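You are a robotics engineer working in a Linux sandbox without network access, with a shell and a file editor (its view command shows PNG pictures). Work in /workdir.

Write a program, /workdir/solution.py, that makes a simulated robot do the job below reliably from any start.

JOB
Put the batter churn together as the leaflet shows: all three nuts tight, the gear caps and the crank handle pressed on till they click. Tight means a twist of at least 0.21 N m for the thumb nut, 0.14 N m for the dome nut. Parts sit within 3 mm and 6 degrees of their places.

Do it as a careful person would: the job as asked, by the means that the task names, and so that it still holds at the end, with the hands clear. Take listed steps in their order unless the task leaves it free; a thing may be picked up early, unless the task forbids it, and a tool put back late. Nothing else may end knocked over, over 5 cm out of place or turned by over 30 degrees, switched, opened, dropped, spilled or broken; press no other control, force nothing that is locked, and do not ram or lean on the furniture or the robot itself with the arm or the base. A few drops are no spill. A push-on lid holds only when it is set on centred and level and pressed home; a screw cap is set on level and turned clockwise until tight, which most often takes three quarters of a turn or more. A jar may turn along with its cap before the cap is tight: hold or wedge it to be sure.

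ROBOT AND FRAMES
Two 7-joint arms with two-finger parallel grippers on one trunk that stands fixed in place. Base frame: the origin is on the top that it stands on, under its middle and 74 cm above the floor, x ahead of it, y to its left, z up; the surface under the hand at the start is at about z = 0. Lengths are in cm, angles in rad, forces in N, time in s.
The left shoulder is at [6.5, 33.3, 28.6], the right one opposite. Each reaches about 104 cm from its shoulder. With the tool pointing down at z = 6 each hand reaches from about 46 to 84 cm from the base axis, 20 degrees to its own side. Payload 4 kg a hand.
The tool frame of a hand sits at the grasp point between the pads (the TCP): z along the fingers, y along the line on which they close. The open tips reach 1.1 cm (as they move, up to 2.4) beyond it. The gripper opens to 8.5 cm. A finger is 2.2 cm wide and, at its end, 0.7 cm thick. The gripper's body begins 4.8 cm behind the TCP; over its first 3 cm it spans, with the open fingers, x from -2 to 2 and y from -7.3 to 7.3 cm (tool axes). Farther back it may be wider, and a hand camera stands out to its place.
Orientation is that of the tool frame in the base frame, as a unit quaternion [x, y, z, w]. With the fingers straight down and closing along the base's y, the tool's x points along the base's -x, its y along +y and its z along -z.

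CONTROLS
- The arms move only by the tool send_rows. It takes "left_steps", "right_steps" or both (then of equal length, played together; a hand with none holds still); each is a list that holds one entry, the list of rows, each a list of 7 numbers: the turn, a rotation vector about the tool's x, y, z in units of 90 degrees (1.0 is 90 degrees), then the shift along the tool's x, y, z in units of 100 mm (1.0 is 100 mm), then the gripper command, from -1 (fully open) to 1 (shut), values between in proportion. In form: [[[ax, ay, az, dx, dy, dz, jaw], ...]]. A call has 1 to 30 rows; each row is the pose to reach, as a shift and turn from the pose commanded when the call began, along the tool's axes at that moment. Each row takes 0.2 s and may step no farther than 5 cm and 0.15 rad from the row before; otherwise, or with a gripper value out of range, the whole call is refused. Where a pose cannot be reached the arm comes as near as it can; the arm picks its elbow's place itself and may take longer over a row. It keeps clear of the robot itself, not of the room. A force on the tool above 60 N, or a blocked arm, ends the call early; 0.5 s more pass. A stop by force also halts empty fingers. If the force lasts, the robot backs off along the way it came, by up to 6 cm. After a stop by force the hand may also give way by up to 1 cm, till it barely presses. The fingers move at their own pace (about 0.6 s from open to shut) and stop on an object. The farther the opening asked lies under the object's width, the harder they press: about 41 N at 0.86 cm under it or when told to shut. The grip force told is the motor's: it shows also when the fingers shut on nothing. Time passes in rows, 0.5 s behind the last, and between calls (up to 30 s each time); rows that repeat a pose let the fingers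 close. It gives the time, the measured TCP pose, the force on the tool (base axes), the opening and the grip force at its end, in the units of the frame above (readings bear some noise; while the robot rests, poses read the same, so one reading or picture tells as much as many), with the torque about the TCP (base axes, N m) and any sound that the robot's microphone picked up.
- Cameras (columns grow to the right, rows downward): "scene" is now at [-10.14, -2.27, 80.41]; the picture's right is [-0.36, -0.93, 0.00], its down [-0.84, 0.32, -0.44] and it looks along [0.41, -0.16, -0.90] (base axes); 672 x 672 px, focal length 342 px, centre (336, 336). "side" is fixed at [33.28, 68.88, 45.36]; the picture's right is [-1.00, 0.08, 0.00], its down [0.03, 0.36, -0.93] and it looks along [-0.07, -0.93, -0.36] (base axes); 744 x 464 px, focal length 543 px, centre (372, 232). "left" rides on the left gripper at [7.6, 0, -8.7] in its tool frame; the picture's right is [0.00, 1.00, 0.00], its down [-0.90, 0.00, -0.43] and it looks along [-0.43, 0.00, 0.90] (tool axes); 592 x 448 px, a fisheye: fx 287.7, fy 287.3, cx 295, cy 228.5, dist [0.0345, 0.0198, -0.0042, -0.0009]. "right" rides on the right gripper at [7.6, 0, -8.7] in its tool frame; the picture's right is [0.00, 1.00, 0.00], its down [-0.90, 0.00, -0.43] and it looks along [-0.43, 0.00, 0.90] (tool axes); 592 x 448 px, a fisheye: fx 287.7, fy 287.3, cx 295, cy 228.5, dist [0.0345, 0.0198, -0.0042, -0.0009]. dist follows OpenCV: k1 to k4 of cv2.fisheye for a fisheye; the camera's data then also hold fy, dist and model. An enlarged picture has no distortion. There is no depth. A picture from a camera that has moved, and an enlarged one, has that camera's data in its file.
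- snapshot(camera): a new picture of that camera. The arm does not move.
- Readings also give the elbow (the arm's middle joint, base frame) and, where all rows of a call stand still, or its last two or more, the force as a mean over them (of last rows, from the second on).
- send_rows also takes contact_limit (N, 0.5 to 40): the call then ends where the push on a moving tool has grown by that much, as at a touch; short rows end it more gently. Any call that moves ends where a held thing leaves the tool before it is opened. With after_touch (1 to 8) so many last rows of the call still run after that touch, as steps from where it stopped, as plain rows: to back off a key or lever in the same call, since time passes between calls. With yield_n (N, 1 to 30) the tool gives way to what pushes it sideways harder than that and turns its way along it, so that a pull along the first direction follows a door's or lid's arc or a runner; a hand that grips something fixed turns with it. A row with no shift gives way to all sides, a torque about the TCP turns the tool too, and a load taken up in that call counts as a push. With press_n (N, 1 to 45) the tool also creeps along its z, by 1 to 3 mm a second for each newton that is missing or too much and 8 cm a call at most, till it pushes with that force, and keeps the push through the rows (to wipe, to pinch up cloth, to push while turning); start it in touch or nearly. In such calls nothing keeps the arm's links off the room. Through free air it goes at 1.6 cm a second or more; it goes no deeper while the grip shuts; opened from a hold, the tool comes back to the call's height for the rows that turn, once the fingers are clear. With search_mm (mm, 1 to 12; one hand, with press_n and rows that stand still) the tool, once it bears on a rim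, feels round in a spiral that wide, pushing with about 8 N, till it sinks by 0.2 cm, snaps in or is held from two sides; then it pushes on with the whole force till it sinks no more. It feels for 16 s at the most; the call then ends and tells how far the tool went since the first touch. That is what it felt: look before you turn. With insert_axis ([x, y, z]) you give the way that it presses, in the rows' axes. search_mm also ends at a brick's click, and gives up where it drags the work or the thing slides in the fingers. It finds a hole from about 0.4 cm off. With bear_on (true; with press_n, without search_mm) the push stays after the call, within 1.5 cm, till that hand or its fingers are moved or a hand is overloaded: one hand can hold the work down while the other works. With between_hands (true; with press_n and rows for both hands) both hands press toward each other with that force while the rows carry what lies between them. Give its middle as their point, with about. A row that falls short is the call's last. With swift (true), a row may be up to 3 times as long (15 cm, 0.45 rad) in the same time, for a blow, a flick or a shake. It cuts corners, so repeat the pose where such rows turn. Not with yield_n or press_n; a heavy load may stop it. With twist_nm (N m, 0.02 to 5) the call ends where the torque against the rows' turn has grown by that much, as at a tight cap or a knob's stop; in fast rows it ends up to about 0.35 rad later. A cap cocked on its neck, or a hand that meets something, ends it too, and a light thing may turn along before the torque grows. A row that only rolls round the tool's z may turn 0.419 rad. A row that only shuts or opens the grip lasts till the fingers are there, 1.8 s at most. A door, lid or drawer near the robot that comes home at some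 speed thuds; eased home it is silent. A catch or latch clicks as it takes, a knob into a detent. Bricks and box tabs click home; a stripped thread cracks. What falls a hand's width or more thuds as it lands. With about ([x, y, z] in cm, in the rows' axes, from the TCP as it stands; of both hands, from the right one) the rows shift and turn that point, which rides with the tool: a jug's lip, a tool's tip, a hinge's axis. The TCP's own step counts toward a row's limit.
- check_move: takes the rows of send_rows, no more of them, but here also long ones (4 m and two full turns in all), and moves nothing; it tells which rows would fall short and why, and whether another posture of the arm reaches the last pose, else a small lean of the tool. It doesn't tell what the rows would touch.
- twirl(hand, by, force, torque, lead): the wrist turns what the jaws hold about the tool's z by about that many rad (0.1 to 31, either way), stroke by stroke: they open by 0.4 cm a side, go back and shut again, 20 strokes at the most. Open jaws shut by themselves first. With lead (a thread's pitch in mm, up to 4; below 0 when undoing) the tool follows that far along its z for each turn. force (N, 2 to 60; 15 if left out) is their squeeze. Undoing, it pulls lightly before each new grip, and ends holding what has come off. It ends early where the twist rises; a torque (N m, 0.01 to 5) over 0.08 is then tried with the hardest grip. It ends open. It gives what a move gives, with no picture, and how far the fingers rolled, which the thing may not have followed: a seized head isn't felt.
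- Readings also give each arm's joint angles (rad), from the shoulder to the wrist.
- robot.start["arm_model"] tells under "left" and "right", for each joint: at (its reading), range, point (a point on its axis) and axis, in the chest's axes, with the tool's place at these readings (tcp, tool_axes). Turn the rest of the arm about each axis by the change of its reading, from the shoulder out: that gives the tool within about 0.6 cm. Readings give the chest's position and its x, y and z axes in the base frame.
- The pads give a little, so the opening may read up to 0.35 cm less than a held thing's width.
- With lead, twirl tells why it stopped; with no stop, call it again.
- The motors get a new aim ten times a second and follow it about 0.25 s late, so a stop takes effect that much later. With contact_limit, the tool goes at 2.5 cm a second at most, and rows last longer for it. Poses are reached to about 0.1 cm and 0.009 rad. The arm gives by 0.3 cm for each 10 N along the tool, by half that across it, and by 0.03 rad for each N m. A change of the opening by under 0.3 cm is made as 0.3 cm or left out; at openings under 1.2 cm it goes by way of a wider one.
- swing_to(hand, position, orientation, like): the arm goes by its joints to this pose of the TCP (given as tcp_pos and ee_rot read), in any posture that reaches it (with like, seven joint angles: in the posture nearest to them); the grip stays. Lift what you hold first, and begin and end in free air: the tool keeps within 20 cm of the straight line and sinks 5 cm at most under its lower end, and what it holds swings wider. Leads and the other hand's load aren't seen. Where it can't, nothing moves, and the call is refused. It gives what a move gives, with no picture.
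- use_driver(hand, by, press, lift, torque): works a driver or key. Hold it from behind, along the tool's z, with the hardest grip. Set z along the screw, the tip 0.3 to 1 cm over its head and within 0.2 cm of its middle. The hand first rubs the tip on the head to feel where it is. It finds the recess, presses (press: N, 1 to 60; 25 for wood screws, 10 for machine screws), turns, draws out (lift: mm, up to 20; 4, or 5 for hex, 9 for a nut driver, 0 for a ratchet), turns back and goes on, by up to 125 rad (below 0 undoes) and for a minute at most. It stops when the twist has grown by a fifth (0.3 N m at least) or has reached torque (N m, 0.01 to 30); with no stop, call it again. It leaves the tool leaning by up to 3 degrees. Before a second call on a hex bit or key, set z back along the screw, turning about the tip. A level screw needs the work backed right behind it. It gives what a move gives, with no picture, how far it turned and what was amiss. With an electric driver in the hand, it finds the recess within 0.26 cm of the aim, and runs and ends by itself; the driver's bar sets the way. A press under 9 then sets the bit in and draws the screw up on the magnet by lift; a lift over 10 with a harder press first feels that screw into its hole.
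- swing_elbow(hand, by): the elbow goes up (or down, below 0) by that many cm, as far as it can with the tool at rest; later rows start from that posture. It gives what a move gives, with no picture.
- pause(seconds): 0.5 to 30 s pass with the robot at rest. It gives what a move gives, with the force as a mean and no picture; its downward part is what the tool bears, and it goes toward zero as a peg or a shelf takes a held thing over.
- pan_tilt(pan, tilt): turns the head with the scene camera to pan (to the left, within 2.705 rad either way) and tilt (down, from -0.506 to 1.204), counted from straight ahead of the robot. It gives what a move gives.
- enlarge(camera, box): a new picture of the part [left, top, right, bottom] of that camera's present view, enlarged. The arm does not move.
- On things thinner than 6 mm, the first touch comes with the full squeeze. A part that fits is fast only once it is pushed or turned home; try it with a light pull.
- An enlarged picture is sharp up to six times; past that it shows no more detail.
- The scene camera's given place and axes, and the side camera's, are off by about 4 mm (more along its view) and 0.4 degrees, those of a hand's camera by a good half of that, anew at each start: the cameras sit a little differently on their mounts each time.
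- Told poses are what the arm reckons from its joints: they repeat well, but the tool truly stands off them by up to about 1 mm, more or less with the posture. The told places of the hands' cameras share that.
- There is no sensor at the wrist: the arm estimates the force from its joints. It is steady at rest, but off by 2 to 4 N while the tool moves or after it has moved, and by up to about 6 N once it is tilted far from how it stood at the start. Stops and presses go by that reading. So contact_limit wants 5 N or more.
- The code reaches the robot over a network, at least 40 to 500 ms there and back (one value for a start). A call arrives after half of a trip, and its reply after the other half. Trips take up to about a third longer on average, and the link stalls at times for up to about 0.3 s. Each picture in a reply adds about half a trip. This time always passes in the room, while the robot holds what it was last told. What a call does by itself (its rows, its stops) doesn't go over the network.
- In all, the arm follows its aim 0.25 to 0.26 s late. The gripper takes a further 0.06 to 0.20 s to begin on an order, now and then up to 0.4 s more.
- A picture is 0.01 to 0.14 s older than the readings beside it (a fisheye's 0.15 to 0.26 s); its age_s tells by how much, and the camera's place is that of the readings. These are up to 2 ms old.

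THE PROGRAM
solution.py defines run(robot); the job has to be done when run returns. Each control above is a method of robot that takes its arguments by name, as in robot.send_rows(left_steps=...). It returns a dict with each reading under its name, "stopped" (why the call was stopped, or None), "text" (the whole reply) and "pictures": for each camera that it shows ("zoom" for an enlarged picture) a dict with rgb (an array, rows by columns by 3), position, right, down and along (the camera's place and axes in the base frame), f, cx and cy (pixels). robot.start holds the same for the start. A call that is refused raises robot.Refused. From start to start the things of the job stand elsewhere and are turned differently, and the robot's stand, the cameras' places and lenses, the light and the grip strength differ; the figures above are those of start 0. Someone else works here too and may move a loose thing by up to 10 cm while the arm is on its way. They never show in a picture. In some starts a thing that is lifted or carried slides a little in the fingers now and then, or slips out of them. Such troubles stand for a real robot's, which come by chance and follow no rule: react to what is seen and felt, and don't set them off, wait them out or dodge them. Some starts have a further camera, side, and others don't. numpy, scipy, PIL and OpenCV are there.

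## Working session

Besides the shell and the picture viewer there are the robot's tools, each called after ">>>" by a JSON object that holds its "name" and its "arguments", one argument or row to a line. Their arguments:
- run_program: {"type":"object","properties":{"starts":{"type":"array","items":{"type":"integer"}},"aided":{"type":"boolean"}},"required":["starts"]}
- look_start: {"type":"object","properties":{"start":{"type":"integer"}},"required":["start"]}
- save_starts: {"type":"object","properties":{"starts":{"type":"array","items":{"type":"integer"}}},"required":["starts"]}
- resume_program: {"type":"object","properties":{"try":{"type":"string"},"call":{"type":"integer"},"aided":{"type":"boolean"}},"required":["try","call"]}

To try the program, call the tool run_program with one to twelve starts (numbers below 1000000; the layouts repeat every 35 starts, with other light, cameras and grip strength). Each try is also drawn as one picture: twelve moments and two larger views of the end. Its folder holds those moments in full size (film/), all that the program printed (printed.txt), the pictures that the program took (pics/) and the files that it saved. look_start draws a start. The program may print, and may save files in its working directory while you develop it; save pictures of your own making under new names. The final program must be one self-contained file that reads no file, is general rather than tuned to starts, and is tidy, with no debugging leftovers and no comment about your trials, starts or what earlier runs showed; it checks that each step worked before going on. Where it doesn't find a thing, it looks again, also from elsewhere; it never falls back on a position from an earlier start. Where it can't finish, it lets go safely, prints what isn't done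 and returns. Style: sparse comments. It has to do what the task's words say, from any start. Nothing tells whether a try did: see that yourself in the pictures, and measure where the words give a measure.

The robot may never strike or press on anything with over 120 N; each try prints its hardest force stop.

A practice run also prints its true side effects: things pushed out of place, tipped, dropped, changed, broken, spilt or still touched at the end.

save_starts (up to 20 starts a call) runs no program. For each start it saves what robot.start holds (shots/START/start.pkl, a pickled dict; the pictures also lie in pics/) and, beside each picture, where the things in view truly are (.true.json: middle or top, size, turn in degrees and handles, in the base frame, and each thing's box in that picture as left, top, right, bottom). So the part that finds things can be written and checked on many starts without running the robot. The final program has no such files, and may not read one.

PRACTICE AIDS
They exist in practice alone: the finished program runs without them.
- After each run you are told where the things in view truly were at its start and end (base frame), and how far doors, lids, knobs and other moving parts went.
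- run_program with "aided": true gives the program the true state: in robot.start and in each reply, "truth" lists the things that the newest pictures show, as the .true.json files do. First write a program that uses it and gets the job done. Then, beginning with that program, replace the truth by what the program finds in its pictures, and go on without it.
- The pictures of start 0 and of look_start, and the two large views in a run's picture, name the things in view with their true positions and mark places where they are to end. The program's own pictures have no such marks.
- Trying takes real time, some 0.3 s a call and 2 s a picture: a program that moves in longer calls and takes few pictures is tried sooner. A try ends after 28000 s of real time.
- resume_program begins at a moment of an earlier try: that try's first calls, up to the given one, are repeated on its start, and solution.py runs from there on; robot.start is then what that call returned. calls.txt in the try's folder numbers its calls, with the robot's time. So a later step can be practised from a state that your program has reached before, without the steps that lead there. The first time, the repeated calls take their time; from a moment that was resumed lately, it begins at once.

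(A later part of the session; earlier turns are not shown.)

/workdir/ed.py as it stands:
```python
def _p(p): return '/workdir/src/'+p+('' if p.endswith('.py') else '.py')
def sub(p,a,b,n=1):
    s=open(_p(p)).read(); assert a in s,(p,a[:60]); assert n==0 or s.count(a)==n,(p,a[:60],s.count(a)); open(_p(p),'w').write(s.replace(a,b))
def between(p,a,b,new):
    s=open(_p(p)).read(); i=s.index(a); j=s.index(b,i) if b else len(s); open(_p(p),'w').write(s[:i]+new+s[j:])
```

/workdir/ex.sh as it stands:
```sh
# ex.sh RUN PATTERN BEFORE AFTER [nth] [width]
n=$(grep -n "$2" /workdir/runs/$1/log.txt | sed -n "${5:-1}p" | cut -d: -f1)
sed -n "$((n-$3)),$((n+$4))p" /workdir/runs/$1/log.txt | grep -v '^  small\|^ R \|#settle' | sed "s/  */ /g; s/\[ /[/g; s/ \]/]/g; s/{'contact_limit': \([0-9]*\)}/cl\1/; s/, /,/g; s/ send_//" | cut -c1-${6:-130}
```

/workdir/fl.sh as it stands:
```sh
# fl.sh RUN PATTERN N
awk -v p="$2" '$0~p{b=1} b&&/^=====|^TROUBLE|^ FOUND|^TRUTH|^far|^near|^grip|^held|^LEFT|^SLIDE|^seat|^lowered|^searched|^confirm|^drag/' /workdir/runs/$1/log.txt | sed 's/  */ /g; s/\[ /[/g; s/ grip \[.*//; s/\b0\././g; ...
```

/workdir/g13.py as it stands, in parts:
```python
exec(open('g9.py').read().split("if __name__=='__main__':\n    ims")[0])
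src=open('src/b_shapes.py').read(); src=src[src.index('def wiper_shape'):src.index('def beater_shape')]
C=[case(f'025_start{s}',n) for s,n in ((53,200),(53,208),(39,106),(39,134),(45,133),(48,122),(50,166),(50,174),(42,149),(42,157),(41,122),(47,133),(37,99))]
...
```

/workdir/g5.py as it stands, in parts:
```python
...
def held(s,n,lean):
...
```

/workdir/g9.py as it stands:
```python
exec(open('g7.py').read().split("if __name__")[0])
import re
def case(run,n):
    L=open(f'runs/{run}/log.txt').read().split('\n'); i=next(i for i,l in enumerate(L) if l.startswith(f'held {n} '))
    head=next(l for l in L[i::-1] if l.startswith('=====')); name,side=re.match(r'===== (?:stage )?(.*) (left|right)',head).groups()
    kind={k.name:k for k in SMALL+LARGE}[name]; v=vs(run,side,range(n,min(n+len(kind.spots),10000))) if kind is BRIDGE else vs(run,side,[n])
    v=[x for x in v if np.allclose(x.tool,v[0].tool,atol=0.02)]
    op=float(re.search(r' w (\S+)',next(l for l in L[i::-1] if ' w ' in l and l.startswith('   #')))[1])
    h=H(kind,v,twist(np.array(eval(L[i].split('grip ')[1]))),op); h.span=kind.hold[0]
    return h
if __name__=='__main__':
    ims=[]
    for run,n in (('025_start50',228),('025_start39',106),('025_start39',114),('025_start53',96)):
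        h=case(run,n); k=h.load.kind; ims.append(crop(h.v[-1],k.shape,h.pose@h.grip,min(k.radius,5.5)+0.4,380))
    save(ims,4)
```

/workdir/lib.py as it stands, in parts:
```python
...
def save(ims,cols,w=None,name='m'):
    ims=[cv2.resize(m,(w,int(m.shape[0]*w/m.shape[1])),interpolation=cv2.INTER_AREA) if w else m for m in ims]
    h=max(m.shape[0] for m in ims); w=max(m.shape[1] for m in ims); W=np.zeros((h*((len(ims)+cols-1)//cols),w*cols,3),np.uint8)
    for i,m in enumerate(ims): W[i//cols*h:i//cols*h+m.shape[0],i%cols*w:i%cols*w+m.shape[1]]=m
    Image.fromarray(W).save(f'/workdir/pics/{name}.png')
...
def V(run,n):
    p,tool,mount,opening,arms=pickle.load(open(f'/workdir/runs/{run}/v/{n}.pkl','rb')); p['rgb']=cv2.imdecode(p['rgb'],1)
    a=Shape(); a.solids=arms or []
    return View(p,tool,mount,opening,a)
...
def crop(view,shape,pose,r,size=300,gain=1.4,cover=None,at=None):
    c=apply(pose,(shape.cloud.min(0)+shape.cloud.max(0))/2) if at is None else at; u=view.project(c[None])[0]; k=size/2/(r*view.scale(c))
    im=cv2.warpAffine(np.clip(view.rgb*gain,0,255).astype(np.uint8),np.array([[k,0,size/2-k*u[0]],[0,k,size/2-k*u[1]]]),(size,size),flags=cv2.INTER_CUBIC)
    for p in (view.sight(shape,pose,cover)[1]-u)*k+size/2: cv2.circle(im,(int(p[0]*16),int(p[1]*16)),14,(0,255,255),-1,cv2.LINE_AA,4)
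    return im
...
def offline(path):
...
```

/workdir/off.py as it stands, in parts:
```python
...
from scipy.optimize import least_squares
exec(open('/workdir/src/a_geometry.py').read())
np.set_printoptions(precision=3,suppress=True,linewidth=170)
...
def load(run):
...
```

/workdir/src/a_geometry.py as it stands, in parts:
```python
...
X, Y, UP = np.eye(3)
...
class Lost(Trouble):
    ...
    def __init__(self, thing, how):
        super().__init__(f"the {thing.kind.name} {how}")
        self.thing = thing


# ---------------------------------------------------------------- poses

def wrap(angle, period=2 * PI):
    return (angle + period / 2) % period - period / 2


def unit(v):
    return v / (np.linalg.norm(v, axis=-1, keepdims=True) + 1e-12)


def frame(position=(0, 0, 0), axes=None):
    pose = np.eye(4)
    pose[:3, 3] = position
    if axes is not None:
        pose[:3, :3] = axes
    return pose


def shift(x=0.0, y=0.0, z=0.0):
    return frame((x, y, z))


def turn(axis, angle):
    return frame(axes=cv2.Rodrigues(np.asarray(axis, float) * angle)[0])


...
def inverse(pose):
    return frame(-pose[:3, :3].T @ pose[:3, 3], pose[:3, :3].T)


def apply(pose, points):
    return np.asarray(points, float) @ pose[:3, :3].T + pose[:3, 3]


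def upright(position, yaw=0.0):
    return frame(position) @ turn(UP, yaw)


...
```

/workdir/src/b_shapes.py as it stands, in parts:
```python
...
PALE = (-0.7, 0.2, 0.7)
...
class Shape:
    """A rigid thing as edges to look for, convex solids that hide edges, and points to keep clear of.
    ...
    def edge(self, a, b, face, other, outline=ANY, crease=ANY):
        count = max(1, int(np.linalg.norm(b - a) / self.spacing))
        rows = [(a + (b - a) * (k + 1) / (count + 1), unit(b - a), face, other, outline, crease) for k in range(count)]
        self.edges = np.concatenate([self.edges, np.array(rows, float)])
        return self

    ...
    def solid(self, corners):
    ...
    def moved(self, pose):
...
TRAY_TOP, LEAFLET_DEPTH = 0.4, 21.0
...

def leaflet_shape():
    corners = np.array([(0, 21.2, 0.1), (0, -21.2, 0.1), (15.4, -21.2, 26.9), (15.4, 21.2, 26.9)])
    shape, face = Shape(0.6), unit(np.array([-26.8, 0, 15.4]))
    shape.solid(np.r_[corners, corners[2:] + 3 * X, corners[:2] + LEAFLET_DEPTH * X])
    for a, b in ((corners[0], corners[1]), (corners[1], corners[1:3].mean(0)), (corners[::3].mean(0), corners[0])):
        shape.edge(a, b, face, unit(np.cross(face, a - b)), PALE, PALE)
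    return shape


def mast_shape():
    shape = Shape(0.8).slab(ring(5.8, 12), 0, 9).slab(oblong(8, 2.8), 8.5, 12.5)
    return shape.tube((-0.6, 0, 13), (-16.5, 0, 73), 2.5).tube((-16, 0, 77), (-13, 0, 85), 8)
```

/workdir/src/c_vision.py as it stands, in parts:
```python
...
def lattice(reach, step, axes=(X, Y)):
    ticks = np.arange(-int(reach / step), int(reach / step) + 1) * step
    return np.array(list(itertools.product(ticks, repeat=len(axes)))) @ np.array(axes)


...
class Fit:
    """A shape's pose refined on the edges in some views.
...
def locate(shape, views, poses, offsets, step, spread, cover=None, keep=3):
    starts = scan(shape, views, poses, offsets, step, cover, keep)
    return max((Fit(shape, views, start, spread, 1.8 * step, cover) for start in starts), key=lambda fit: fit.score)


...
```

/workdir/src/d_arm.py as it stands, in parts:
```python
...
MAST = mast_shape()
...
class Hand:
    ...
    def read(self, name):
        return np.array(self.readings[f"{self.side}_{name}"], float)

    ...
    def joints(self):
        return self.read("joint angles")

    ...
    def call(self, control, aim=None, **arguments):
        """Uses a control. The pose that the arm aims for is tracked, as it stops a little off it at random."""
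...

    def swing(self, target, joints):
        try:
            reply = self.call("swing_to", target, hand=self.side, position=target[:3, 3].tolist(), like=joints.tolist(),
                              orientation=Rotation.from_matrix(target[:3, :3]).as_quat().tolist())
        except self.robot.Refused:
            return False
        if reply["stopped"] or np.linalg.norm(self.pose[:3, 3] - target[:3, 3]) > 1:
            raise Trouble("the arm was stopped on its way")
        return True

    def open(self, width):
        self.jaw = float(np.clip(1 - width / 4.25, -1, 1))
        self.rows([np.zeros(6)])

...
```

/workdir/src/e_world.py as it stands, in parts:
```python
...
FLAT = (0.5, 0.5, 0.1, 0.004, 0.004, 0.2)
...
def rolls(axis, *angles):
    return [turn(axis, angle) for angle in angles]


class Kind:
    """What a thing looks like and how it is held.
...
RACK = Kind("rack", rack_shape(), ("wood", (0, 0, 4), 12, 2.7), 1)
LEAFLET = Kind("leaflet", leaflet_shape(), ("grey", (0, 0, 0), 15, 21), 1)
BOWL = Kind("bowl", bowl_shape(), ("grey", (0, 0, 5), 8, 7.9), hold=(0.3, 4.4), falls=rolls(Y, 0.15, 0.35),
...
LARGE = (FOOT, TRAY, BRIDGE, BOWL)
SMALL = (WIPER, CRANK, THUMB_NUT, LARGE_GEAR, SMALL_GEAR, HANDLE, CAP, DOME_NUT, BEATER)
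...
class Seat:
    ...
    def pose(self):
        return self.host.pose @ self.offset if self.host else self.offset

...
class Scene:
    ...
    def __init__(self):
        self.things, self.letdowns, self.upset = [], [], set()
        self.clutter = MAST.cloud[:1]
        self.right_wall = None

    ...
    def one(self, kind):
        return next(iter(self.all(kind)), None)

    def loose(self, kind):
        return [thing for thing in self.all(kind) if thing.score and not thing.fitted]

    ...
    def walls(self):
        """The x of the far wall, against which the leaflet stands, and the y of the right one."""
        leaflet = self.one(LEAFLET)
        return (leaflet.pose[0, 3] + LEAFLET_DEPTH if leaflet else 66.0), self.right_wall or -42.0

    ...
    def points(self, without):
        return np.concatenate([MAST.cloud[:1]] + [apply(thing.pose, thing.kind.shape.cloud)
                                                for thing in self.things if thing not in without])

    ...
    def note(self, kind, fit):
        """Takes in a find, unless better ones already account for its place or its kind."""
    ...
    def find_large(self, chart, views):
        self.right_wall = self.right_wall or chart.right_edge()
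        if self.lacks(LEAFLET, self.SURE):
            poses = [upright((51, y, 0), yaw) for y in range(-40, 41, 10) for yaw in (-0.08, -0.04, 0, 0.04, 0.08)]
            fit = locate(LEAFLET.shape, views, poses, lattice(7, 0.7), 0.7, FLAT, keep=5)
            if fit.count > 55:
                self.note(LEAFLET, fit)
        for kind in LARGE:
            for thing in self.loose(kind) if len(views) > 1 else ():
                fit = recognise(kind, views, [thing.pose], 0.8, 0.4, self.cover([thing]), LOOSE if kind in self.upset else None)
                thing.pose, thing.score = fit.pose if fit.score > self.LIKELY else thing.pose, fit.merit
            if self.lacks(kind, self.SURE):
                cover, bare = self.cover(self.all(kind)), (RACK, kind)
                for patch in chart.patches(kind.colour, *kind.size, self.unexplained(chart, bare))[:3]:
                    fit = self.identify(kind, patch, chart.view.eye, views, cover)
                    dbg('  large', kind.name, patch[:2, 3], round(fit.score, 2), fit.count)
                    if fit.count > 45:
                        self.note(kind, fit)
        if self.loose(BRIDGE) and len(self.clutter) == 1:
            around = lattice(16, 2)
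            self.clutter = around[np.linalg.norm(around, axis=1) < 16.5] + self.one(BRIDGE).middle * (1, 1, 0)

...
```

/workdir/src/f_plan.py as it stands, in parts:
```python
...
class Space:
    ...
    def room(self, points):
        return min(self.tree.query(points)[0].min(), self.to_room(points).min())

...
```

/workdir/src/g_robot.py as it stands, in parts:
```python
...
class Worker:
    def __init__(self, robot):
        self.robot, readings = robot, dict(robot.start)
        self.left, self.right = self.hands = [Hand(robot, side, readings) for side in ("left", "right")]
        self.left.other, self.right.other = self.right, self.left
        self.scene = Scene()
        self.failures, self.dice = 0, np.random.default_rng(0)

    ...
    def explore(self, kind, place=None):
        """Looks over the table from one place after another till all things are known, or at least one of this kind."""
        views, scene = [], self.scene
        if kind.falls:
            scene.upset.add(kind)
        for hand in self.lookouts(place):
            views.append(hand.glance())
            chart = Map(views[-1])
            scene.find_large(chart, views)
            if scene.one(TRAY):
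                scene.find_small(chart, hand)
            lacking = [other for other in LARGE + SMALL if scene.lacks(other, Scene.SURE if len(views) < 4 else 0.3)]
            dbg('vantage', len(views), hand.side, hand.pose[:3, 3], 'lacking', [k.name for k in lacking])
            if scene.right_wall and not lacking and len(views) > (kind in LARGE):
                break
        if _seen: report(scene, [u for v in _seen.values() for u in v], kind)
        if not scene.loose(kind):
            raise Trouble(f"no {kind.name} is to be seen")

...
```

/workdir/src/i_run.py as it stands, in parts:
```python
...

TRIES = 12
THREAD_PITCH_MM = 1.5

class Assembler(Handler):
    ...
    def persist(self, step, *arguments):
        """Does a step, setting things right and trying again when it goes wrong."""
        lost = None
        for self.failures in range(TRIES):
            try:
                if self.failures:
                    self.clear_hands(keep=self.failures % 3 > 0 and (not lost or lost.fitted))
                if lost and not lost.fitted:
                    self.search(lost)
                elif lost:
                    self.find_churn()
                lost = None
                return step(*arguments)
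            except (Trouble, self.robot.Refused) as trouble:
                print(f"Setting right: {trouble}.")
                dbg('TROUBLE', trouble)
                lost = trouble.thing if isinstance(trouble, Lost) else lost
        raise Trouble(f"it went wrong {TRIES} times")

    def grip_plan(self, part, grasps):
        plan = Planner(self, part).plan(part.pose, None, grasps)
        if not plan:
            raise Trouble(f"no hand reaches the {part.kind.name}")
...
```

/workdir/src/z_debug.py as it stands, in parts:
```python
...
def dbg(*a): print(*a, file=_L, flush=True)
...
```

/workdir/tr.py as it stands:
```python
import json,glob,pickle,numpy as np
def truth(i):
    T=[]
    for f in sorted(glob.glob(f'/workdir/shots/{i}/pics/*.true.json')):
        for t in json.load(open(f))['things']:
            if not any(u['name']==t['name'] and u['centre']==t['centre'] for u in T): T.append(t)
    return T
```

View /workdir/pics/m.png

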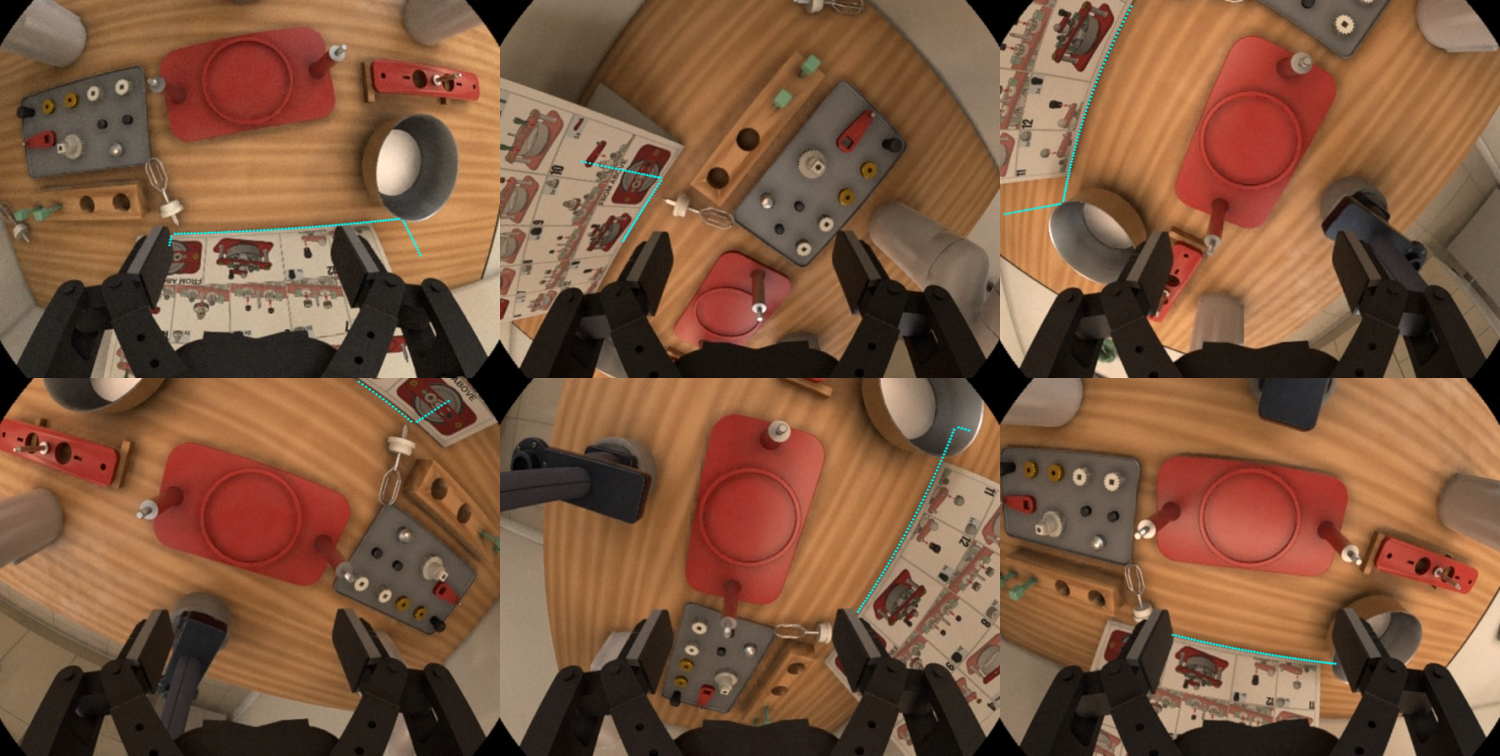

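```bash
cd /workdir; cat > e12.py <<'E'
from ed import *
between('b_shapes','def leaflet_shape','def mast_shape','''def leaflet_shape(with_front=True):
    corners = np.array([(0, 21.2, 0.1), (0, -21.2, 0.1), (15.4, -21.2, 26.9), (15.4, 21.2, 26.9)])
    shape, face = Shape(0.6), unit(np.array([-26.8, 0, 15.4]))
    shape.solid(np.r_[corners, corners[2:] + 3 * X, corners[:2] + LEAFLET_DEPTH * X])
    edges = [(corners[1], corners[1:3].mean(0)), (corners[::3].mean(0), corners[0])] + [corners[:2]] * with_front
    for a, b in edges:
        shape.edge(a, b, face, unit(np.cross(face, a - b)), PALE, PALE)
    return shape


''')
sub('e_world','''LEAFLET = Kind("leaflet", leaflet_shape(), ("grey", (0, 0, 0), 15, 21), 1)''','''LEAFLET = Kind("leaflet", leaflet_shape(), ("grey", (0, 0, 0), 15, 21), 1, outline=leaflet_shape(with_front=False))''')
E
python e12.py; cat > q6.py <<'E'
exec(open('lib.py').read())
import sys,time
for run in (sorted(glob.glob('runs/029*'))+sorted(glob.glob('runs/026*')))[int(sys.argv[1])::2]:
    run=run[5:]
    w=offline(run+'/ck_end.pkl'); P=w.scene.one(LEAFLET).pose
    nv=int([l for l in open(f'runs/{run}/log.txt').read().split('calib ')[0].split('\n') if l.startswith('vantage')][-1].split()[1])
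    views=[]
    for n in range(2,140):
        v=V(run,n)
        if v.bend is not None and not any(np.allclose(v.tool,u.tool,atol=0.1) for u in views): views.append(v)
        if len(views)>=nv: break
    out=f'{run[9:]:>3} old {P[0,3]:.0f},{P[1,3]:.0f} '
    for k in range(1,len(views)+1):
        t=time.time()
        poses=[upright((x,y,0),yaw) for x in (42,55) for y in range(-40,41,10) for yaw in (-0.08,-0.04,0,0.04,0.08)]
        fit=locate(LEAFLET.shape,views[:k],poses,lattice(7,0.7),0.7,FLAT,keep=5)
        s=locate(LEAFLET.outline,views[:k],[fit.pose],lattice(21,0.35,[fit.pose[:3,1]]),0.35,(0.1,0.5,0.05,0.002,0.002,0.005))
        out+=f'| {fit.pose[0,3]:.0f},{fit.pose[1,3]:.0f} {fit.score:.2f}/{fit.count} s {s.pose[1,3]:.0f} {s.score:.2f}/{s.count} '
    print(out,flush=True)
E
(timeout 570 python q6.py 0 > o1.txt 2>&1 &  timeout 570 python q6.py 1 > o2.txt 2>&1; wait); cat o1.txt o2.txt | sed 's/ 0\./ ./g'
```

```text
106 old 48,15 | 48,15 .93/77 s 15 .80/16 | 48,15 .85/159 s 15 .76/41 
108 old 53,-23 | 52,-24 .88/36 s -24 .71/10 | 53,-23 .88/137 s -23 .67/41 | 53,-23 .86/144 s -23 .65/48 | 53,-24 .69/250 s -24 .76/84 | 53,-24 .68/280 s -24 .76/84 
120 old 54,-5 | 53,2 .92/54 s -19 .37/11 | 54,-5 .93/112 s -5 .82/25 | 54,-5 .90/122 s -5 .78/35 | 53,-5 .66/198 s -5 .51/60 | 53,-5 .71/281 s -5 .55/75 | 53,-5 .68/291 s -5 .50/83 | 53,-5 .67/306 s -5 .51/83 
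 31 old 48,15 | 48,15 .91/84 s 15 .86/31 | 48,15 .75/123 s 15 .85/57 | 48,15 .65/227 s 15 .65/88 
 33 old 52,-20 | 51,-20 .90/43 s -20 .76/13 | 52,-20 .64/136 s -20 .87/45 | 52,-20 .66/161 s -20 .88/45 | 52,-20 .70/219 s -20 .69/69 | 52,-20 .59/299 s -20 .70/95 | 52,-20 .58/352 s -20 .61/111 | 52,-20 .60/375 s -20 .65/128 | 51,-20 .63/493 s -20 .76/177 
 70 old 53,-20 | 53,-21 .90/42 s -21 .73/11 | 53,-20 .87/145 s -20 .67/44 | 53,-20 .84/155 s -20 .64/55 | 53,-20 .79/245 s -20 .74/84 | 53,-20 .79/265 s -20 .73/84 
 74 old 53,10 | 53,10 .91/52 s 10 .71/10 | 53,10 .91/126 s 10 .85/39 | 53,10 .87/169 s 10 .85/64 | 53,10 .85/252 s 10 .78/77 
 78 old 48,13 | 48,13 .94/78 s 13 .85/25 | 48,13 .86/189 s 13 .67/66 | 48,13 .83/231 s 13 .76/91 
 81 old 48,18 | 48,18 .94/95 s 18 .90/42 | 48,18 .84/193 s 18 .65/78 | 48,18 .83/227 s 18 .72/103 | 48,18 .72/266 s 18 .61/126 
Traceback (most recent call last):
  File "/workdir/q6.py", line 5, in <module>
    w=offline(run+'/ck_end.pkl'); P=w.scene.one(LEAFLET).pose
                                    ^^^^^^^^^^^^^^^^^^^^^^^^^
AttributeError: 'NoneType' object has no attribute 'pose'
107 old 53,10 | 53,10 .85/71 s 10 .62/18 | 53,10 .51/150 s 10 .71/32 | 53,10 .49/199 s 10 .61/56 
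112 old 53,13 | 53,12 .91/49 s 12 .72/11 | 53,13 .85/119 s 13 .62/39 | 53,12 .74/167 s 12 .47/64 | 53,12 .62/213 s 12 .53/83 
 30 old 53,10 | 53,10 .90/52 s 10 .71/10 | 53,10 .80/132 s 10 .90/41 | 53,9 .77/172 s 9 .88/65 | 53,10 .70/191 s 10 .78/73 
 32 old 48,15 | 48,15 .95/74 s 15 .79/15 | 48,15 .89/156 s 15 .88/40 
 34 old 43,6 | 43,-1 .91/75 s -1 .75/14 | 43,-0 .81/137 s -0 .79/39 
 73 old 53,-23 | 53,-24 .88/36 s -24 .71/10 | 53,-23 .67/136 s -23 .58/39 | 53,-23 .63/145 s -23 .47/48 | 52,-23 .56/231 s -23 .73/73 | 52,-23 .51/276 s -23 .77/93 | 52,-24 .51/330 s -23 .64/118 | 52,-24 .52/332 s -23 .64/120 | 52,-24 .48/373 s -23 .55/145 | 52,-24 .48/373 s -23 .55/145 
 75 old 48,-20 | 48,-20 .94/73 s -20 .85/24 | 48,-20 .54/174 s -20 .62/56 | 48,-20 .53/175 s -20 .63/57 | 48,-20 .64/282 s -20 .72/93 | 48,-20 .60/319 s -20 .73/104 | 48,-20 .58/365 s -20 .60/129 
 79 old 53,-21 | 53,-21 .90/42 s -21 .71/11 | 53,-24 .50/52 s -21 .70/21 | 53,-24 .50/52 s -21 .70/21 | 53,-21 .64/171 s -21 .64/53 | 53,-20 .64/171 s -21 .64/53 | 53,-20 .57/293 s -20 .58/104 
 83 old 53,7 | 53,7 .87/57 s 7 .73/11 | 53,7 .61/109 s 7 .85/37 | 53,7 .60/177 s 7 .51/61 | 53,7 .64/240 s 7 .56/86 
 86 old 54,-16 | 54,-16 .91/50 s -16 .71/10 | 54,-16 .93/160 s -16 .89/50 | 54,-16 .88/180 s -16 .81/62 | 54,-16 .71/270 s -16 .80/94 | 54,-16 .74/319 s -16 .82/108 
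 89 old 54,-19 | 54,-19 .91/45 s -19 .74/12 | 54,-19 .66/75 s -19 .81/23 | 54,-19 .66/75 s -19 .81/23 | 54,-19 .79/179 s -19 .87/57 | 54,-19 .79/179 s -19 .87/57 | 54,-19 .77/300 s -19 .81/107 | 54,-19 .72/333 s -19 .71/123 | 54,-19 .68/380 s -19 .60/148 
```

```bash
cd /workdir; cat > e12.py <<'E'
from ed import *
between('e_world','''            poses = [upright((51, y, 0), yaw)''','''        for kind in LARGE:
            for thing in self.loose(kind) if''','''            poses = [upright((x, y, 0), yaw) for x in (42, 55) for y in range(-40, 41, 10) for yaw in (-0.08, -0.04, 0, 0.04, 0.08)]
            fit = locate(LEAFLET.shape, views, poses, lattice(7, 0.7), 0.7, FLAT, keep=5)
            fit.score = min(fit.score, Fit(LEAFLET.outline, views, fit.pose, (0.1, 0.3, 0.05, 0.002, 0.002, 0.005), 0.5).score)
            dbg('  leaflet', fit.pose[:2, 3], round(fit.score, 2), fit.count)
            if fit.count > 55:
                self.note(LEAFLET, fit)
''')
sub('e_world','if leaflet else 66.0','if leaflet else 63.0')
sub('g_robot','for other in LARGE + SMALL if scene.lacks','for other in (*LARGE, *SMALL, LEAFLET) if scene.lacks')
sub('e_world','''        self.clutter = MAST.cloud[:1]
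''','''        self.clutter, self.snags = MAST.cloud[:1], collections.deque(maxlen=4)
''')
sub('e_world','''        return np.concatenate([MAST.cloud[:1]] + [apply(thing.pose, thing.kind.shape.cloud)
                                                for thing in self.things if thing not in without])''','''        clouds = [apply(thing.pose, thing.kind.shape.cloud) for thing in self.things if thing not in without]
        return np.concatenate([MAST.cloud[:1], *self.snags, *clouds])''')
sub('a_geometry','''        self.thing = thing
''','''        self.thing = thing


class Blocked(Trouble):
    """An arm has met something where there should have been room."""

    def __init__(self, points):
        super().__init__("the arm was stopped on its way")
        self.points = points
''')
between('d_arm','    def swing(','    def open(','''    def swing_to(self, target, joints):
        return self.call("swing_to", target, hand=self.side, position=target[:3, 3].tolist(), like=joints.tolist(),
                         orientation=Rotation.from_matrix(target[:3, :3]).as_quat().tolist())

    def swing(self, target, joints):
        """Goes to a pose by the joints, and back again if it meets something; returns whether there was a way."""
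        start = self.pose, self.joints
        try:
            reply = self.swing_to(target, joints)
        except self.robot.Refused:
            return False
        if reply["stopped"] or np.linalg.norm(self.pose[:3, 3] - target[:3, 3]) > 1:
            ahead = frame(4 * unit(target[:3, 3] - self.pose[:3, 3])) @ self.pose
            with contextlib.suppress(self.robot.Refused):
                self.swing_to(*start)
            raise Blocked(apply(ahead, [(0, 0, 0), (0, 0, -7), (0, 0, -14)]))
        return True

''')
sub('i_run','''        lost = None
        for self.failures in range(TRIES):''','''        lost = None
        self.scene.snags.clear()
        for self.failures in range(TRIES):''')
sub('i_run','''                lost = trouble.thing if isinstance(trouble, Lost) else lost
''','''                lost = trouble.thing if isinstance(trouble, Lost) else lost
                self.scene.snags.append(trouble.points if isinstance(trouble, Blocked) else np.zeros((0, 3)))
                self.knocks += isinstance(trouble, Blocked)
                if isinstance(trouble, Blocked) and self.knocks > KNOCKS:
                    raise
''')
sub('i_run','TRIES = 12\n','TRIES, KNOCKS = 12, 3\n')
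sub('g_robot','self.failures, self.dice = 0, np.random.default_rng(0)','self.failures, self.knocks, self.dice = 0, 0, np.random.default_rng(0)')
E
python e12.py; W=140 sh fl.sh 029_start32 "===== (stage )?beater" 75 | grep -v "^far\|^near\|^grip"
```

```text
===== beater left 5.82 lean .95 [40.75 4.83 1.21]
held 113 66/60 73/67 71/65 46/39 1 [-.28 -.05 -. .08 -.13 .15]
held 114 66/61 69/66 69/66 31/23 0 [.09 -.11 .01 .01 . .02]
seat 116 .72 196 [-1.18 -.26 -.29 -. . .02]
lowered .04 [-.33 -.41]
LEFT 348 wire beater [28.6,19.5,8.5] -6.0 0
confirm 118 .68 .67 108 [.03 -.15 -.21 -.09 -.02 -. ] [28.62 19.45 11.35]
===== beater left 6.75 lean .95 [11.11 -2.19 1.25]
TRUTH 363 wire beater [11.0,-2.1,1.6] 70.0 84 -> [11.0,-2.1,1.8] 66.0 87
held 121 47/24 66/58 72/71 45/33 2 [-1.45 -.08 1.83 .14 .5 -.06]
SLIDE 368 wire beater [4.41 -.04 4.59] -> [4.83 .05 3.78] at [21.8 16.1 23.6] -96.0 11
held 122 32/21 35/27 41/36 48/34 1 [-.64 -.08 -.03 -.09 .19 -.02]
seat 124 .58 70 [-1.49 .04 .03 -. . -.04]
lowered 8.75 [.12 -.49]
SLIDE 379 wire beater [4.83 .05 3.78] -> [5. -.08 2.96] at [29.4 12.4 17. ] -98.0 20
searched 8.18 [-.68 -.89]
SLIDE 380 wire beater [5. -.08 2.96] -> [5.02 -.04 2.45] at [31. 11.8 10.8] -97.0 29
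TRUTH 380 steel mixing bowl [28.1,16.2,5.3] -169.0 1 -> [28.5,15.9,5.8] -170.0 5
searched 1.7 [8.92 -3.69]
TRUTH 381 steel mixing bowl [28.5,15.9,5.8] -170.0 5 -> [28.2,16.1,5.2] -170.0 0
held 125 31/29 33/31 35/20 35/29 0 [-.06 .06 -.01 -. -. -.02]
seat 127 .64 67 [-1.78 -.43 .35 -. .01 -.03]
SLIDE 392 wire beater [5.02 -.04 2.45] -> [4.99 -. 1.39] at [31. 13. 11.3] -83.0 39
SLIDE 393 wire beater [4.99 -. 1.39] -> [4.91 .02 1.04] at [31.3 13. 11. ] -82.0 43
TRUTH 393 steel mixing bowl [28.2,16.1,5.2] -170.0 0 -> [28.4,16.1,5.5] -170.0 3
lowered 1.07 [1.5 -.46]
TRUTH 394 steel mixing bowl [28.4,16.1,5.5] -170.0 3 -> [28.5,16.0,5.7] -169.0 5
searched 1.01 [2.5 -1.16]
TRUTH 395 steel mixing bowl [28.5,16.0,5.7] -169.0 5 -> [28.3,16.1,5.2] -169.0 0
held 128 32/12 36/17 42/24 35/14 1 [-.4 .3 -.03 .01 -.18 . ]
seat 130 .57 66 [-1.68 -.66 .31 -. .01 -.01]
TRUTH 410 steel mixing bowl [28.3,16.1,5.2] -169.0 0 -> [28.3,16.1,5.4] -169.0 1
TRUTH 411 steel mixing bowl [28.3,16.1,5.4] -169.0 1 -> [28.4,16.1,5.5] -169.0 3
lowered 1.11 [1.15 -.12]
searched 1.11 [.55 1.58]
TRUTH 413 steel mixing bowl [28.4,16.1,5.5] -169.0 3 -> [28.3,16.1,5.2] -169.0 0
TROUBLE the beater does not go home
held 131 31/14 31/17 40/24 37/30 0 [-. -.02 -. . . .04]
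seat 133 .56 70 [-1.5 .03 .25 . . -.03]
TRUTH 427 steel mixing bowl [28.3,16.1,5.2] -169.0 0 -> [28.5,15.9,5.8] -169.0 5
lowered 1.39 [-1.39 .98]
searched 1.14 [3.31 3.48]
SLIDE 430 wire beater [4.91 .02 1.04] -> [4.91 -.03 1.35] at [31.3 12.6 10.8] -94.0 39
searched 1.1 [3.21 1.58]
TRUTH 431 steel mixing bowl [28.5,15.9,5.8] -169.0 5 -> [28.3,16.1,5.2] -169.0 0
held 134 24/5 37/8 40/20 37/21 1 [-.54 -.08 -.02 .01 .17 .13]
seat 136 .43 147 [-.67 .61 -.6 -. . -.07]
lowered 1.44 [1.08 -.17]
TRUTH 446 steel mixing bowl [28.3,16.1,5.2] -169.0 0 -> [28.4,16.1,5.4] -169.0 2
searched 1.19 [4.78 .33]
searched 1.2 [3.88 2.63]
TRUTH 448 steel mixing bowl [28.4,16.1,5.4] -169.0 2 -> [28.3,16.1,5.2] -169.0 0
held 138 27/8 38/11 36/18 31/20 1 [-.6 -.58 .01 -.05 -.26 .16]
seat 140 .62 67 [-.82 .1 .3 -. . -.06]
lowered 1.24 [1.05 -.17]
TRUTH 462 steel mixing bowl [28.3,16.1,5.2] -169.0 0 -> [28.3,16.1,5.4] -168.0 1
searched 1.1 [1.65 -.77]
TRUTH 463 steel mixing bowl [28.3,16.1,5.4] -168.0 1 -> [28.3,16.1,5.2] -168.0 0
TROUBLE the beater does not go home
held 141 38/10 39/9 40/18 29/21 0 [-.03 -.05 -. .01 -. -.01]
seat 143 .53 67 [-1.25 .31 .2 -. .01 -.06]
lowered 1.33 [1.09 -.15]
TRUTH 478 steel mixing bowl [28.3,16.1,5.2] -168.0 0 -> [28.4,16.1,5.4] -168.0 2
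searched 1.1 [2.29 .55]
searched 1.16 [5.09 -.65]
TRUTH 480 steel mixing bowl [28.4,16.1,5.4] -168.0 2 -> [28.3,16.1,5.2] -168.0 0
held 144 38/11 38/12 42/29 31/22 0 [-. -.03 -. .01 . .02]
seat 146 .47 139 [-.8 .37 .14 -. . .06]
lowered 1.26 [1.37 -.27]
```

```bash
cd /workdir; for r in 32 106; do W=140 sh fl.sh 029_start$r "===== crank arm" 24 | grep -v "^far\|^near\|^grip"; done;  sh ex.sh 029_start107 "had to be put down" 22 0 1 140 | grep -v "^ #" ;  sh ex.sh 029_start112 "has slipped" 12 0 1 140 
```

```text
===== crank arm right 1.77 lean .2 [28.82 -26.08 1.53]
held 219 47/19 50/22 57/45 55/28 2 [-1.36 -.36 1.57 .01 .24 -.03]
held 220 45/26 55/45 66/60 66/54 2 [-1.18 .01 3.06 -.03 -.46 -.08]
seat 223 .56 377 [.65 -.55 .2 -.01 -. .01]
lowered .8 [.07 .24]
searched -.34 [.57 -3.76]
LEFT 809 crank arm [27.9,13.5,16.7] -97.0 0
confirm 225 .41 .66 123 [.23 .54 -.02 -.03 -.09 -. ] [28.22 16.13 15.6 ]
TROUBLE the crank arm does not sit in its place
===== crank arm right .81 lean .0 [27.88 13.22 16.39]
held 228 69/50 66/51 76/62 74/64 0 [-. .1 . . -. . ]
held 229 57/53 63/53 78/73 73/68 2 [-1.69 .47 3.02 .02 -.39 -.02]
seat 232 .77 396 [.1 -.99 .35 . -.01 .01]
lowered .8 [.11 .06]
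searched -.32 [-.99 -1.34]
LEFT 839 crank arm [27.7,13.5,16.6] -97.0 6
TRUTH 839 crank arm [27.7,13.6,16.7] -96.0 1 -> [27.7,13.5,16.6] -97.0 6
confirm 234 .49 .68 119 [.76 -.47 -1.4 -. .19 . ] [28.06 16.08 15.47]
===== crank arm right 1.83 lean .2 [28.81 -29.06 1.52]
held 191 33/21 47/26 63/54 60/46 2 [-2.15 -.23 2.59 .03 -.13 -.1 ]
held 192 59/44 66/64 66/63 66/52 1 [-.31 .45 .02 -.03 -.02 .01]
seat 195 .67 363 [-.11 .29 .08 -. -. .02]
lowered .83 [-.19 .29]
TRUTH 660 large gear [20.9,15.5,14.4] -2.0 0 -> [21.0,15.4,14.3] -3.0 0
searched -.33 [1.01 -4.11]
LEFT 661 crank arm [20.9,12.7,16.6] -93.0 6
TRUTH 661 crank arm [20.9,12.8,16.7] -93.0 0 -> [20.9,12.7,16.6] -93.0 6
confirm 197 .5 .68 122 [.63 1.65 .15 .12 .33 -. ] [21.07 15.4 15.6 ]
TROUBLE the crank arm does not sit in its place
===== crank arm right 1.19 lean .0 [20.87 12.48 16.22]
held 200 41/29 53/39 62/52 62/45 2 [-1.51 -.38 3. -.02 -.03 -.02]
held 201 53/46 66/58 67/60 68/57 1 [-.22 -.04 -.03 -.04 -.19 . ]
seat 204 .8 402 [1.57 -.91 1.21 -.01 . .01]
lowered .72 [.06 -.02]
searched .38 [-1.64 -.32]
searched -.51 [-1.24 -1.22]
confirm 111 0.86 0.87 53 [0.01 0.25 0.67 0.05 0.09 -0.] [35.8 15.79 11.56]
CHECKPOINT wiper1 call 306 real 1576
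===== wiper right 1.61 lean 0.15 [45.85 -27.86 5.26]
far wiper 112 0.6 68 [-0.34 -0.11 -0.18 0.02 -0.01 -0.04]
near 113 0.52 142 0.6 [46. -28.11 7.73] tilt 0.033
grip 1.6
held 114 68/40 71/48 79/63 13/4 2 [1.39 0. -1.82 0.05 -0.24 0.05] grip [-0.217,0.009,2.751,0.0,2.992,-0.005]
LEFT 324 bowl wiper [62.9,-27.0,4.7] -77.0 1
TROUBLE the wiper had to be put down
 #396 t1258 r swing [30.42,-41.31,13.83] F [0.1,-0.4,0.3] w 2.38 0.1 
far beater 142 0.69 371 [0.17 0.2 0.19 0.01 -0.02 0.05]
 #399 t1265 r 5r j0.44 [37.36,-41.57,5.35] F [-1.7,0.6,1.7] w 2.38 0.1 
near 143 0.64 767 0.76 [39.72 -41.76 1.82] tilt 1.471
 #402 t1268 r 1r j0.44 [37.41,-41.57,5.43] F [-1.6,0.6,1.4] w 2.38 0.0 
 #403 t1269 r 5r j0.44 cl9 [37.45,-42.02,3.67] F [-0.9,1.3,1.6] w 2.38 0.1 
TRUTH 404 wire beater [42.4,-40.9,1.6] -79.0 84 -> [42.4,-40.9,1.8] -87.0 86
 #404 t1271 r 1r j1.00 [37.45,-42.02,3.67] F [-0.9,1.3,1.8] w 0.66 26.6 
grip 0.66
 #405 t1274 r 9r j1.00 cl20 [37.42,-42.01,8.17] F [-0.7,0.2,-0.6] w 0.66 26.8 
SLIDE 406 wire beater [5.14 0.05 1.77] -> [5.02 1.5 5.52] at [62.7 -33.9 1.7] -128.0 86
 #406 t1278 r swing [59.71,-29.52,7.15] F [0.2,0.4,2.3] w 0.0 21.6 STOP stopped (right hand): the held thing left the tool; the commanded po
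TROUBLE the beater has slipped out of the fingers
```

```bash
cd /workdir; grep -h -A4 "^far wiper" runs/02[79]*/log.txt | grep "^near" | sed 's/[][]/ /g' | awk '$8>7 && $8<9 {printf "%.2f ", $8}'; echo; grep -h -A8 "^far wiper" runs/029*/log.txt | grep "^lowered" | head; grep -h "^held" runs/029*/log.txt | awk '{print $7}' | sort | uniq -c | head -5; cat > q7.py <<'E'
from g9 import *
ims=[]
for r,n in (('029_start32',121),('029_start32',122),('029_start32',125),('029_start106',191),('029_start106',200),('029_start32',228)):
    h=case(r,n); g=h.grip; k=h.load.kind
    a=crop(h.v[-1],k.shape,h.pose@g,k.radius*0.85+0.6,500,1.6); ims.append(a)
save(ims,3,500)
E
python q7.py
```

```text
7.92 7.74 7.97 7.80 7.92 7.87 7.99 7.99 7.89 7.94 7.98 7.66 7.97 7.85 7.94 7.81 7.87 7.89 8.00 7.90 7.95 7.93 7.89 7.93 7.92 7.97 7.93 7.73 7.25 8.02 7.94 7.91 7.96 7.93 7.85 7.88 7.84 7.90 7.86 7.92 7.92 7.91 7.90 7.86 7.82 
    149 0
    144 1
     30 2
      1 3
```

View /workdir/pics/m.png

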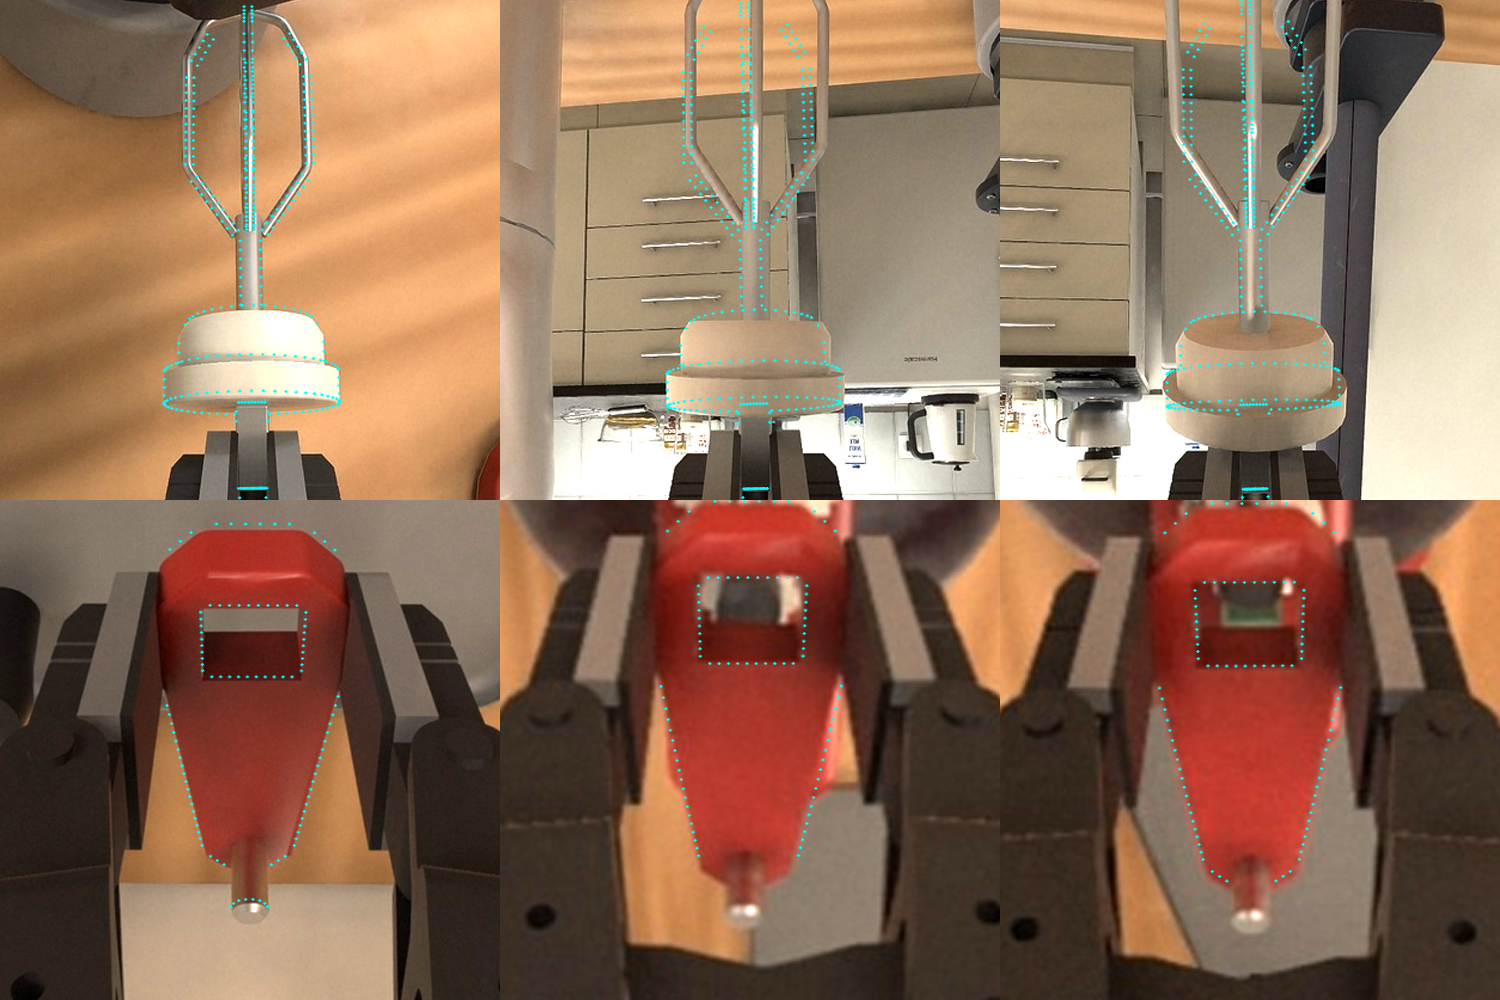

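```bash
cd /workdir; cat > q8.py <<'E'
from g9 import *
import time
truth={122:(4.83,.05,3.78),125:(5.02,-.04,2.45),128:(4.91,.02,1.04),131:(4.91,.02,1.04),134:(4.91,-.03,1.35),138:(4.91,-.03,1.35)}
for n,t in truth.items():
    h=case('029_start32',n); kind=h.load.kind; views=h.v; pads=h.pose@shift(z=1.5); held=shift(z=-1.5)@h.grip
    shape,level=kind.shape.moved(held),unit(np.cross(pads[:3,1],UP))
    print(n,'now',apply(h.grip,kind.middle),'truth',t)
    side=unit(np.cross(held[:3,2],Y))
    for label,sw,aside,keep in (('plain',(0,),(-.1,0,.1),6),('swing',(-.03,-.015,0,.015,.03),(-.1,0,.1),8),('wide',(-.03,-.015,0,.015,.03),(-.3,-.2,-.1,0,.1,.2,.3),8)):
        t0=time.time()
        slides=np.array([a*level-d*UP for a in aside for d in np.arange(-0.5,kind.top-kind.hold[1],0.1)])
        ways=[w@turn(side,s) for w in rolls(Y,*np.linspace(-0.6,0.6,31)) for s in sw]
        f=locate(shape,views,[pads@w for w in ways],slides,0.1,(0.1,0.06,0.1,0.02,0.05,0.04),keep=keep)
        print('   ',label,round(f.score,2),round(f.weakest,2),apply(inverse(h.pose)@f.pose@held,kind.middle),round(time.time()-t0,1))
E
python q8.py; sed -n '/^    def prism/,/^    def tube/p' src/b_shapes.py | head -60
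```

```text
122 now [ 4.34 -0.06  4.66] truth (4.83, 0.05, 3.78)
    plain 0.42 0.35 [ 4.66 -0.05  3.98] 1.4
    swing 0.68 0.63 [4.76 0.07 3.82] 2.8
    wide 0.68 0.63 [4.76 0.07 3.82] 3.5
125 now [ 4.33 -0.05  4.57] truth (5.02, -0.04, 2.45)
    plain 0.5 0.46 [ 5.04 -0.02  2.41] 0.9
    swing 0.64 0.62 [5.01 0.02 2.48] 2.6
    wide 0.64 0.62 [4.99 0.02 2.5 ] 3.0
128 now [ 4.29 -0.07  4.58] truth (4.91, 0.02, 1.04)
    plain 0.44 0.3 [ 3.31 -0.07  6.45] 0.9
    swing 0.48 0.24 [4.97 0.02 1.27] 2.6
    wide 0.5 0.26 [4.91 0.01 1.5 ] 3.5
131 now [ 4.13 -0.05  4.64] truth (4.91, 0.02, 1.04)
    plain 0.4 0.25 [ 3.71 -0.05  5.25] 1.4
    swing 0.47 0.24 [4.83 0.02 1.48] 4.2
    wide 0.47 0.24 [4.83 0.02 1.48] 4.9
134 now [ 4.1  -0.04  4.68] truth (4.91, -0.03, 1.35)
    plain 0.44 0.23 [4.83 0.   1.52] 2.1
    swing 0.52 0.28 [4.89 0.03 1.57] 4.0
    wide 0.51 0.28 [4.88 0.03 1.57] 3.6
138 now [ 4.16 -0.02  4.6 ] truth (4.91, -0.03, 1.35)
    plain 0.56 0.35 [4.9  0.03 1.36] 1.4
    swing 0.6 0.29 [4.83 0.06 1.36] 5.5
    wide 0.6 0.29 [4.83 0.06 1.36] 5.2
    def prism(self, outline, z0, z1, at=(0, 0), tone=ANY, crease=LIGHT, base=True, uprights=False):
        self.slab(outline, z0, z1, at).rim(outline, z1, at, (tone, crease))
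        if base:
            self.rim(outline, z0, at, (tone, UNSEEN), under=True)
        if uprights:
            low = lifted(outline, z0, at)
            sides = unit(np.cross(np.roll(low, -1, 0) - low, UP))
            for corner, face, other in zip(low, sides, np.roll(sides, 1, 0)):
                self.edge(corner, corner + (z1 - z0) * UP, face, other, tone, UNSEEN)
        return self

    def rod(self, a, b, r0, r1, tone=ANY):
        self.cones.append((np.array(a, float), np.array(b, float), r0, r1, tone))
        return self

    def cone(self, z0, z1, r0, r1=None, at=(0, 0), tone=ANY, top=LIGHT, base=True, sides=True):
        r1 = r0 if r1 is None else r1
        slope = (r0 - r1) / (z1 - z0)
        self.solid(np.concatenate([lifted(ring(r0, 16), z0, at), lifted(ring(r1, 16), z1, at)]))
        if sides:
            self.rod((*at, z0), (*at, z1), r0, r1, tone)
        if top is not None:
            self.circle(r1, z1, at, tones=(tone, top), slope=slope)
        if base:
            self.circle(r0, z0, at, tones=(tone, ANY), under=True, slope=slope)
        return self

    def moved(self, pose):
        copy = Shape(self.spacing)
        copy.edges = self.edges.copy()
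        copy.edges[:, 0] = apply(pose, self.edges[:, 0])
        copy.edges[:, 1:4] = self.edges[:, 1:4] @ pose[:3, :3].T
        copy.cloud = apply(pose, self.cloud)
        copy.cones = [(apply(pose, a), apply(pose, b), *rest) for a, b, *rest in self.cones]
        copy.solids = [planes @ inverse(pose) for planes in self.solids]
        return copy

    def above(self, z):
        part = self + Shape()
        part.edges = part.edges[part.edges[:, 0, 2] > z]
        return part

    def __add__(self, other):
        both = Shape(self.spacing)
        both.edges = np.concatenate([self.edges, other.edges])
        both.cloud = np.concatenate([self.cloud, other.cloud])
        both.cones, both.solids = self.cones + other.cones, self.solids + other.solids
        return both

    def hides(self, points, eye, inset=0.03):
        hidden = np.zeros(len(points), bool)
        for planes in self.solids:
            depth = points @ planes[:, :3].T + planes[:, 3] + inset
            rate = (eye - points) @ planes[:, :3].T
            cross = -depth / np.where(abs(rate) < 1e-9, 1e-9, rate)
            enter = np.where(rate <= -1e-9, cross, 0).max(1)
            leave = np.where(rate > -1e-9, cross, 1).min(1)
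            hidden |= enter < leave
        return hidden
```

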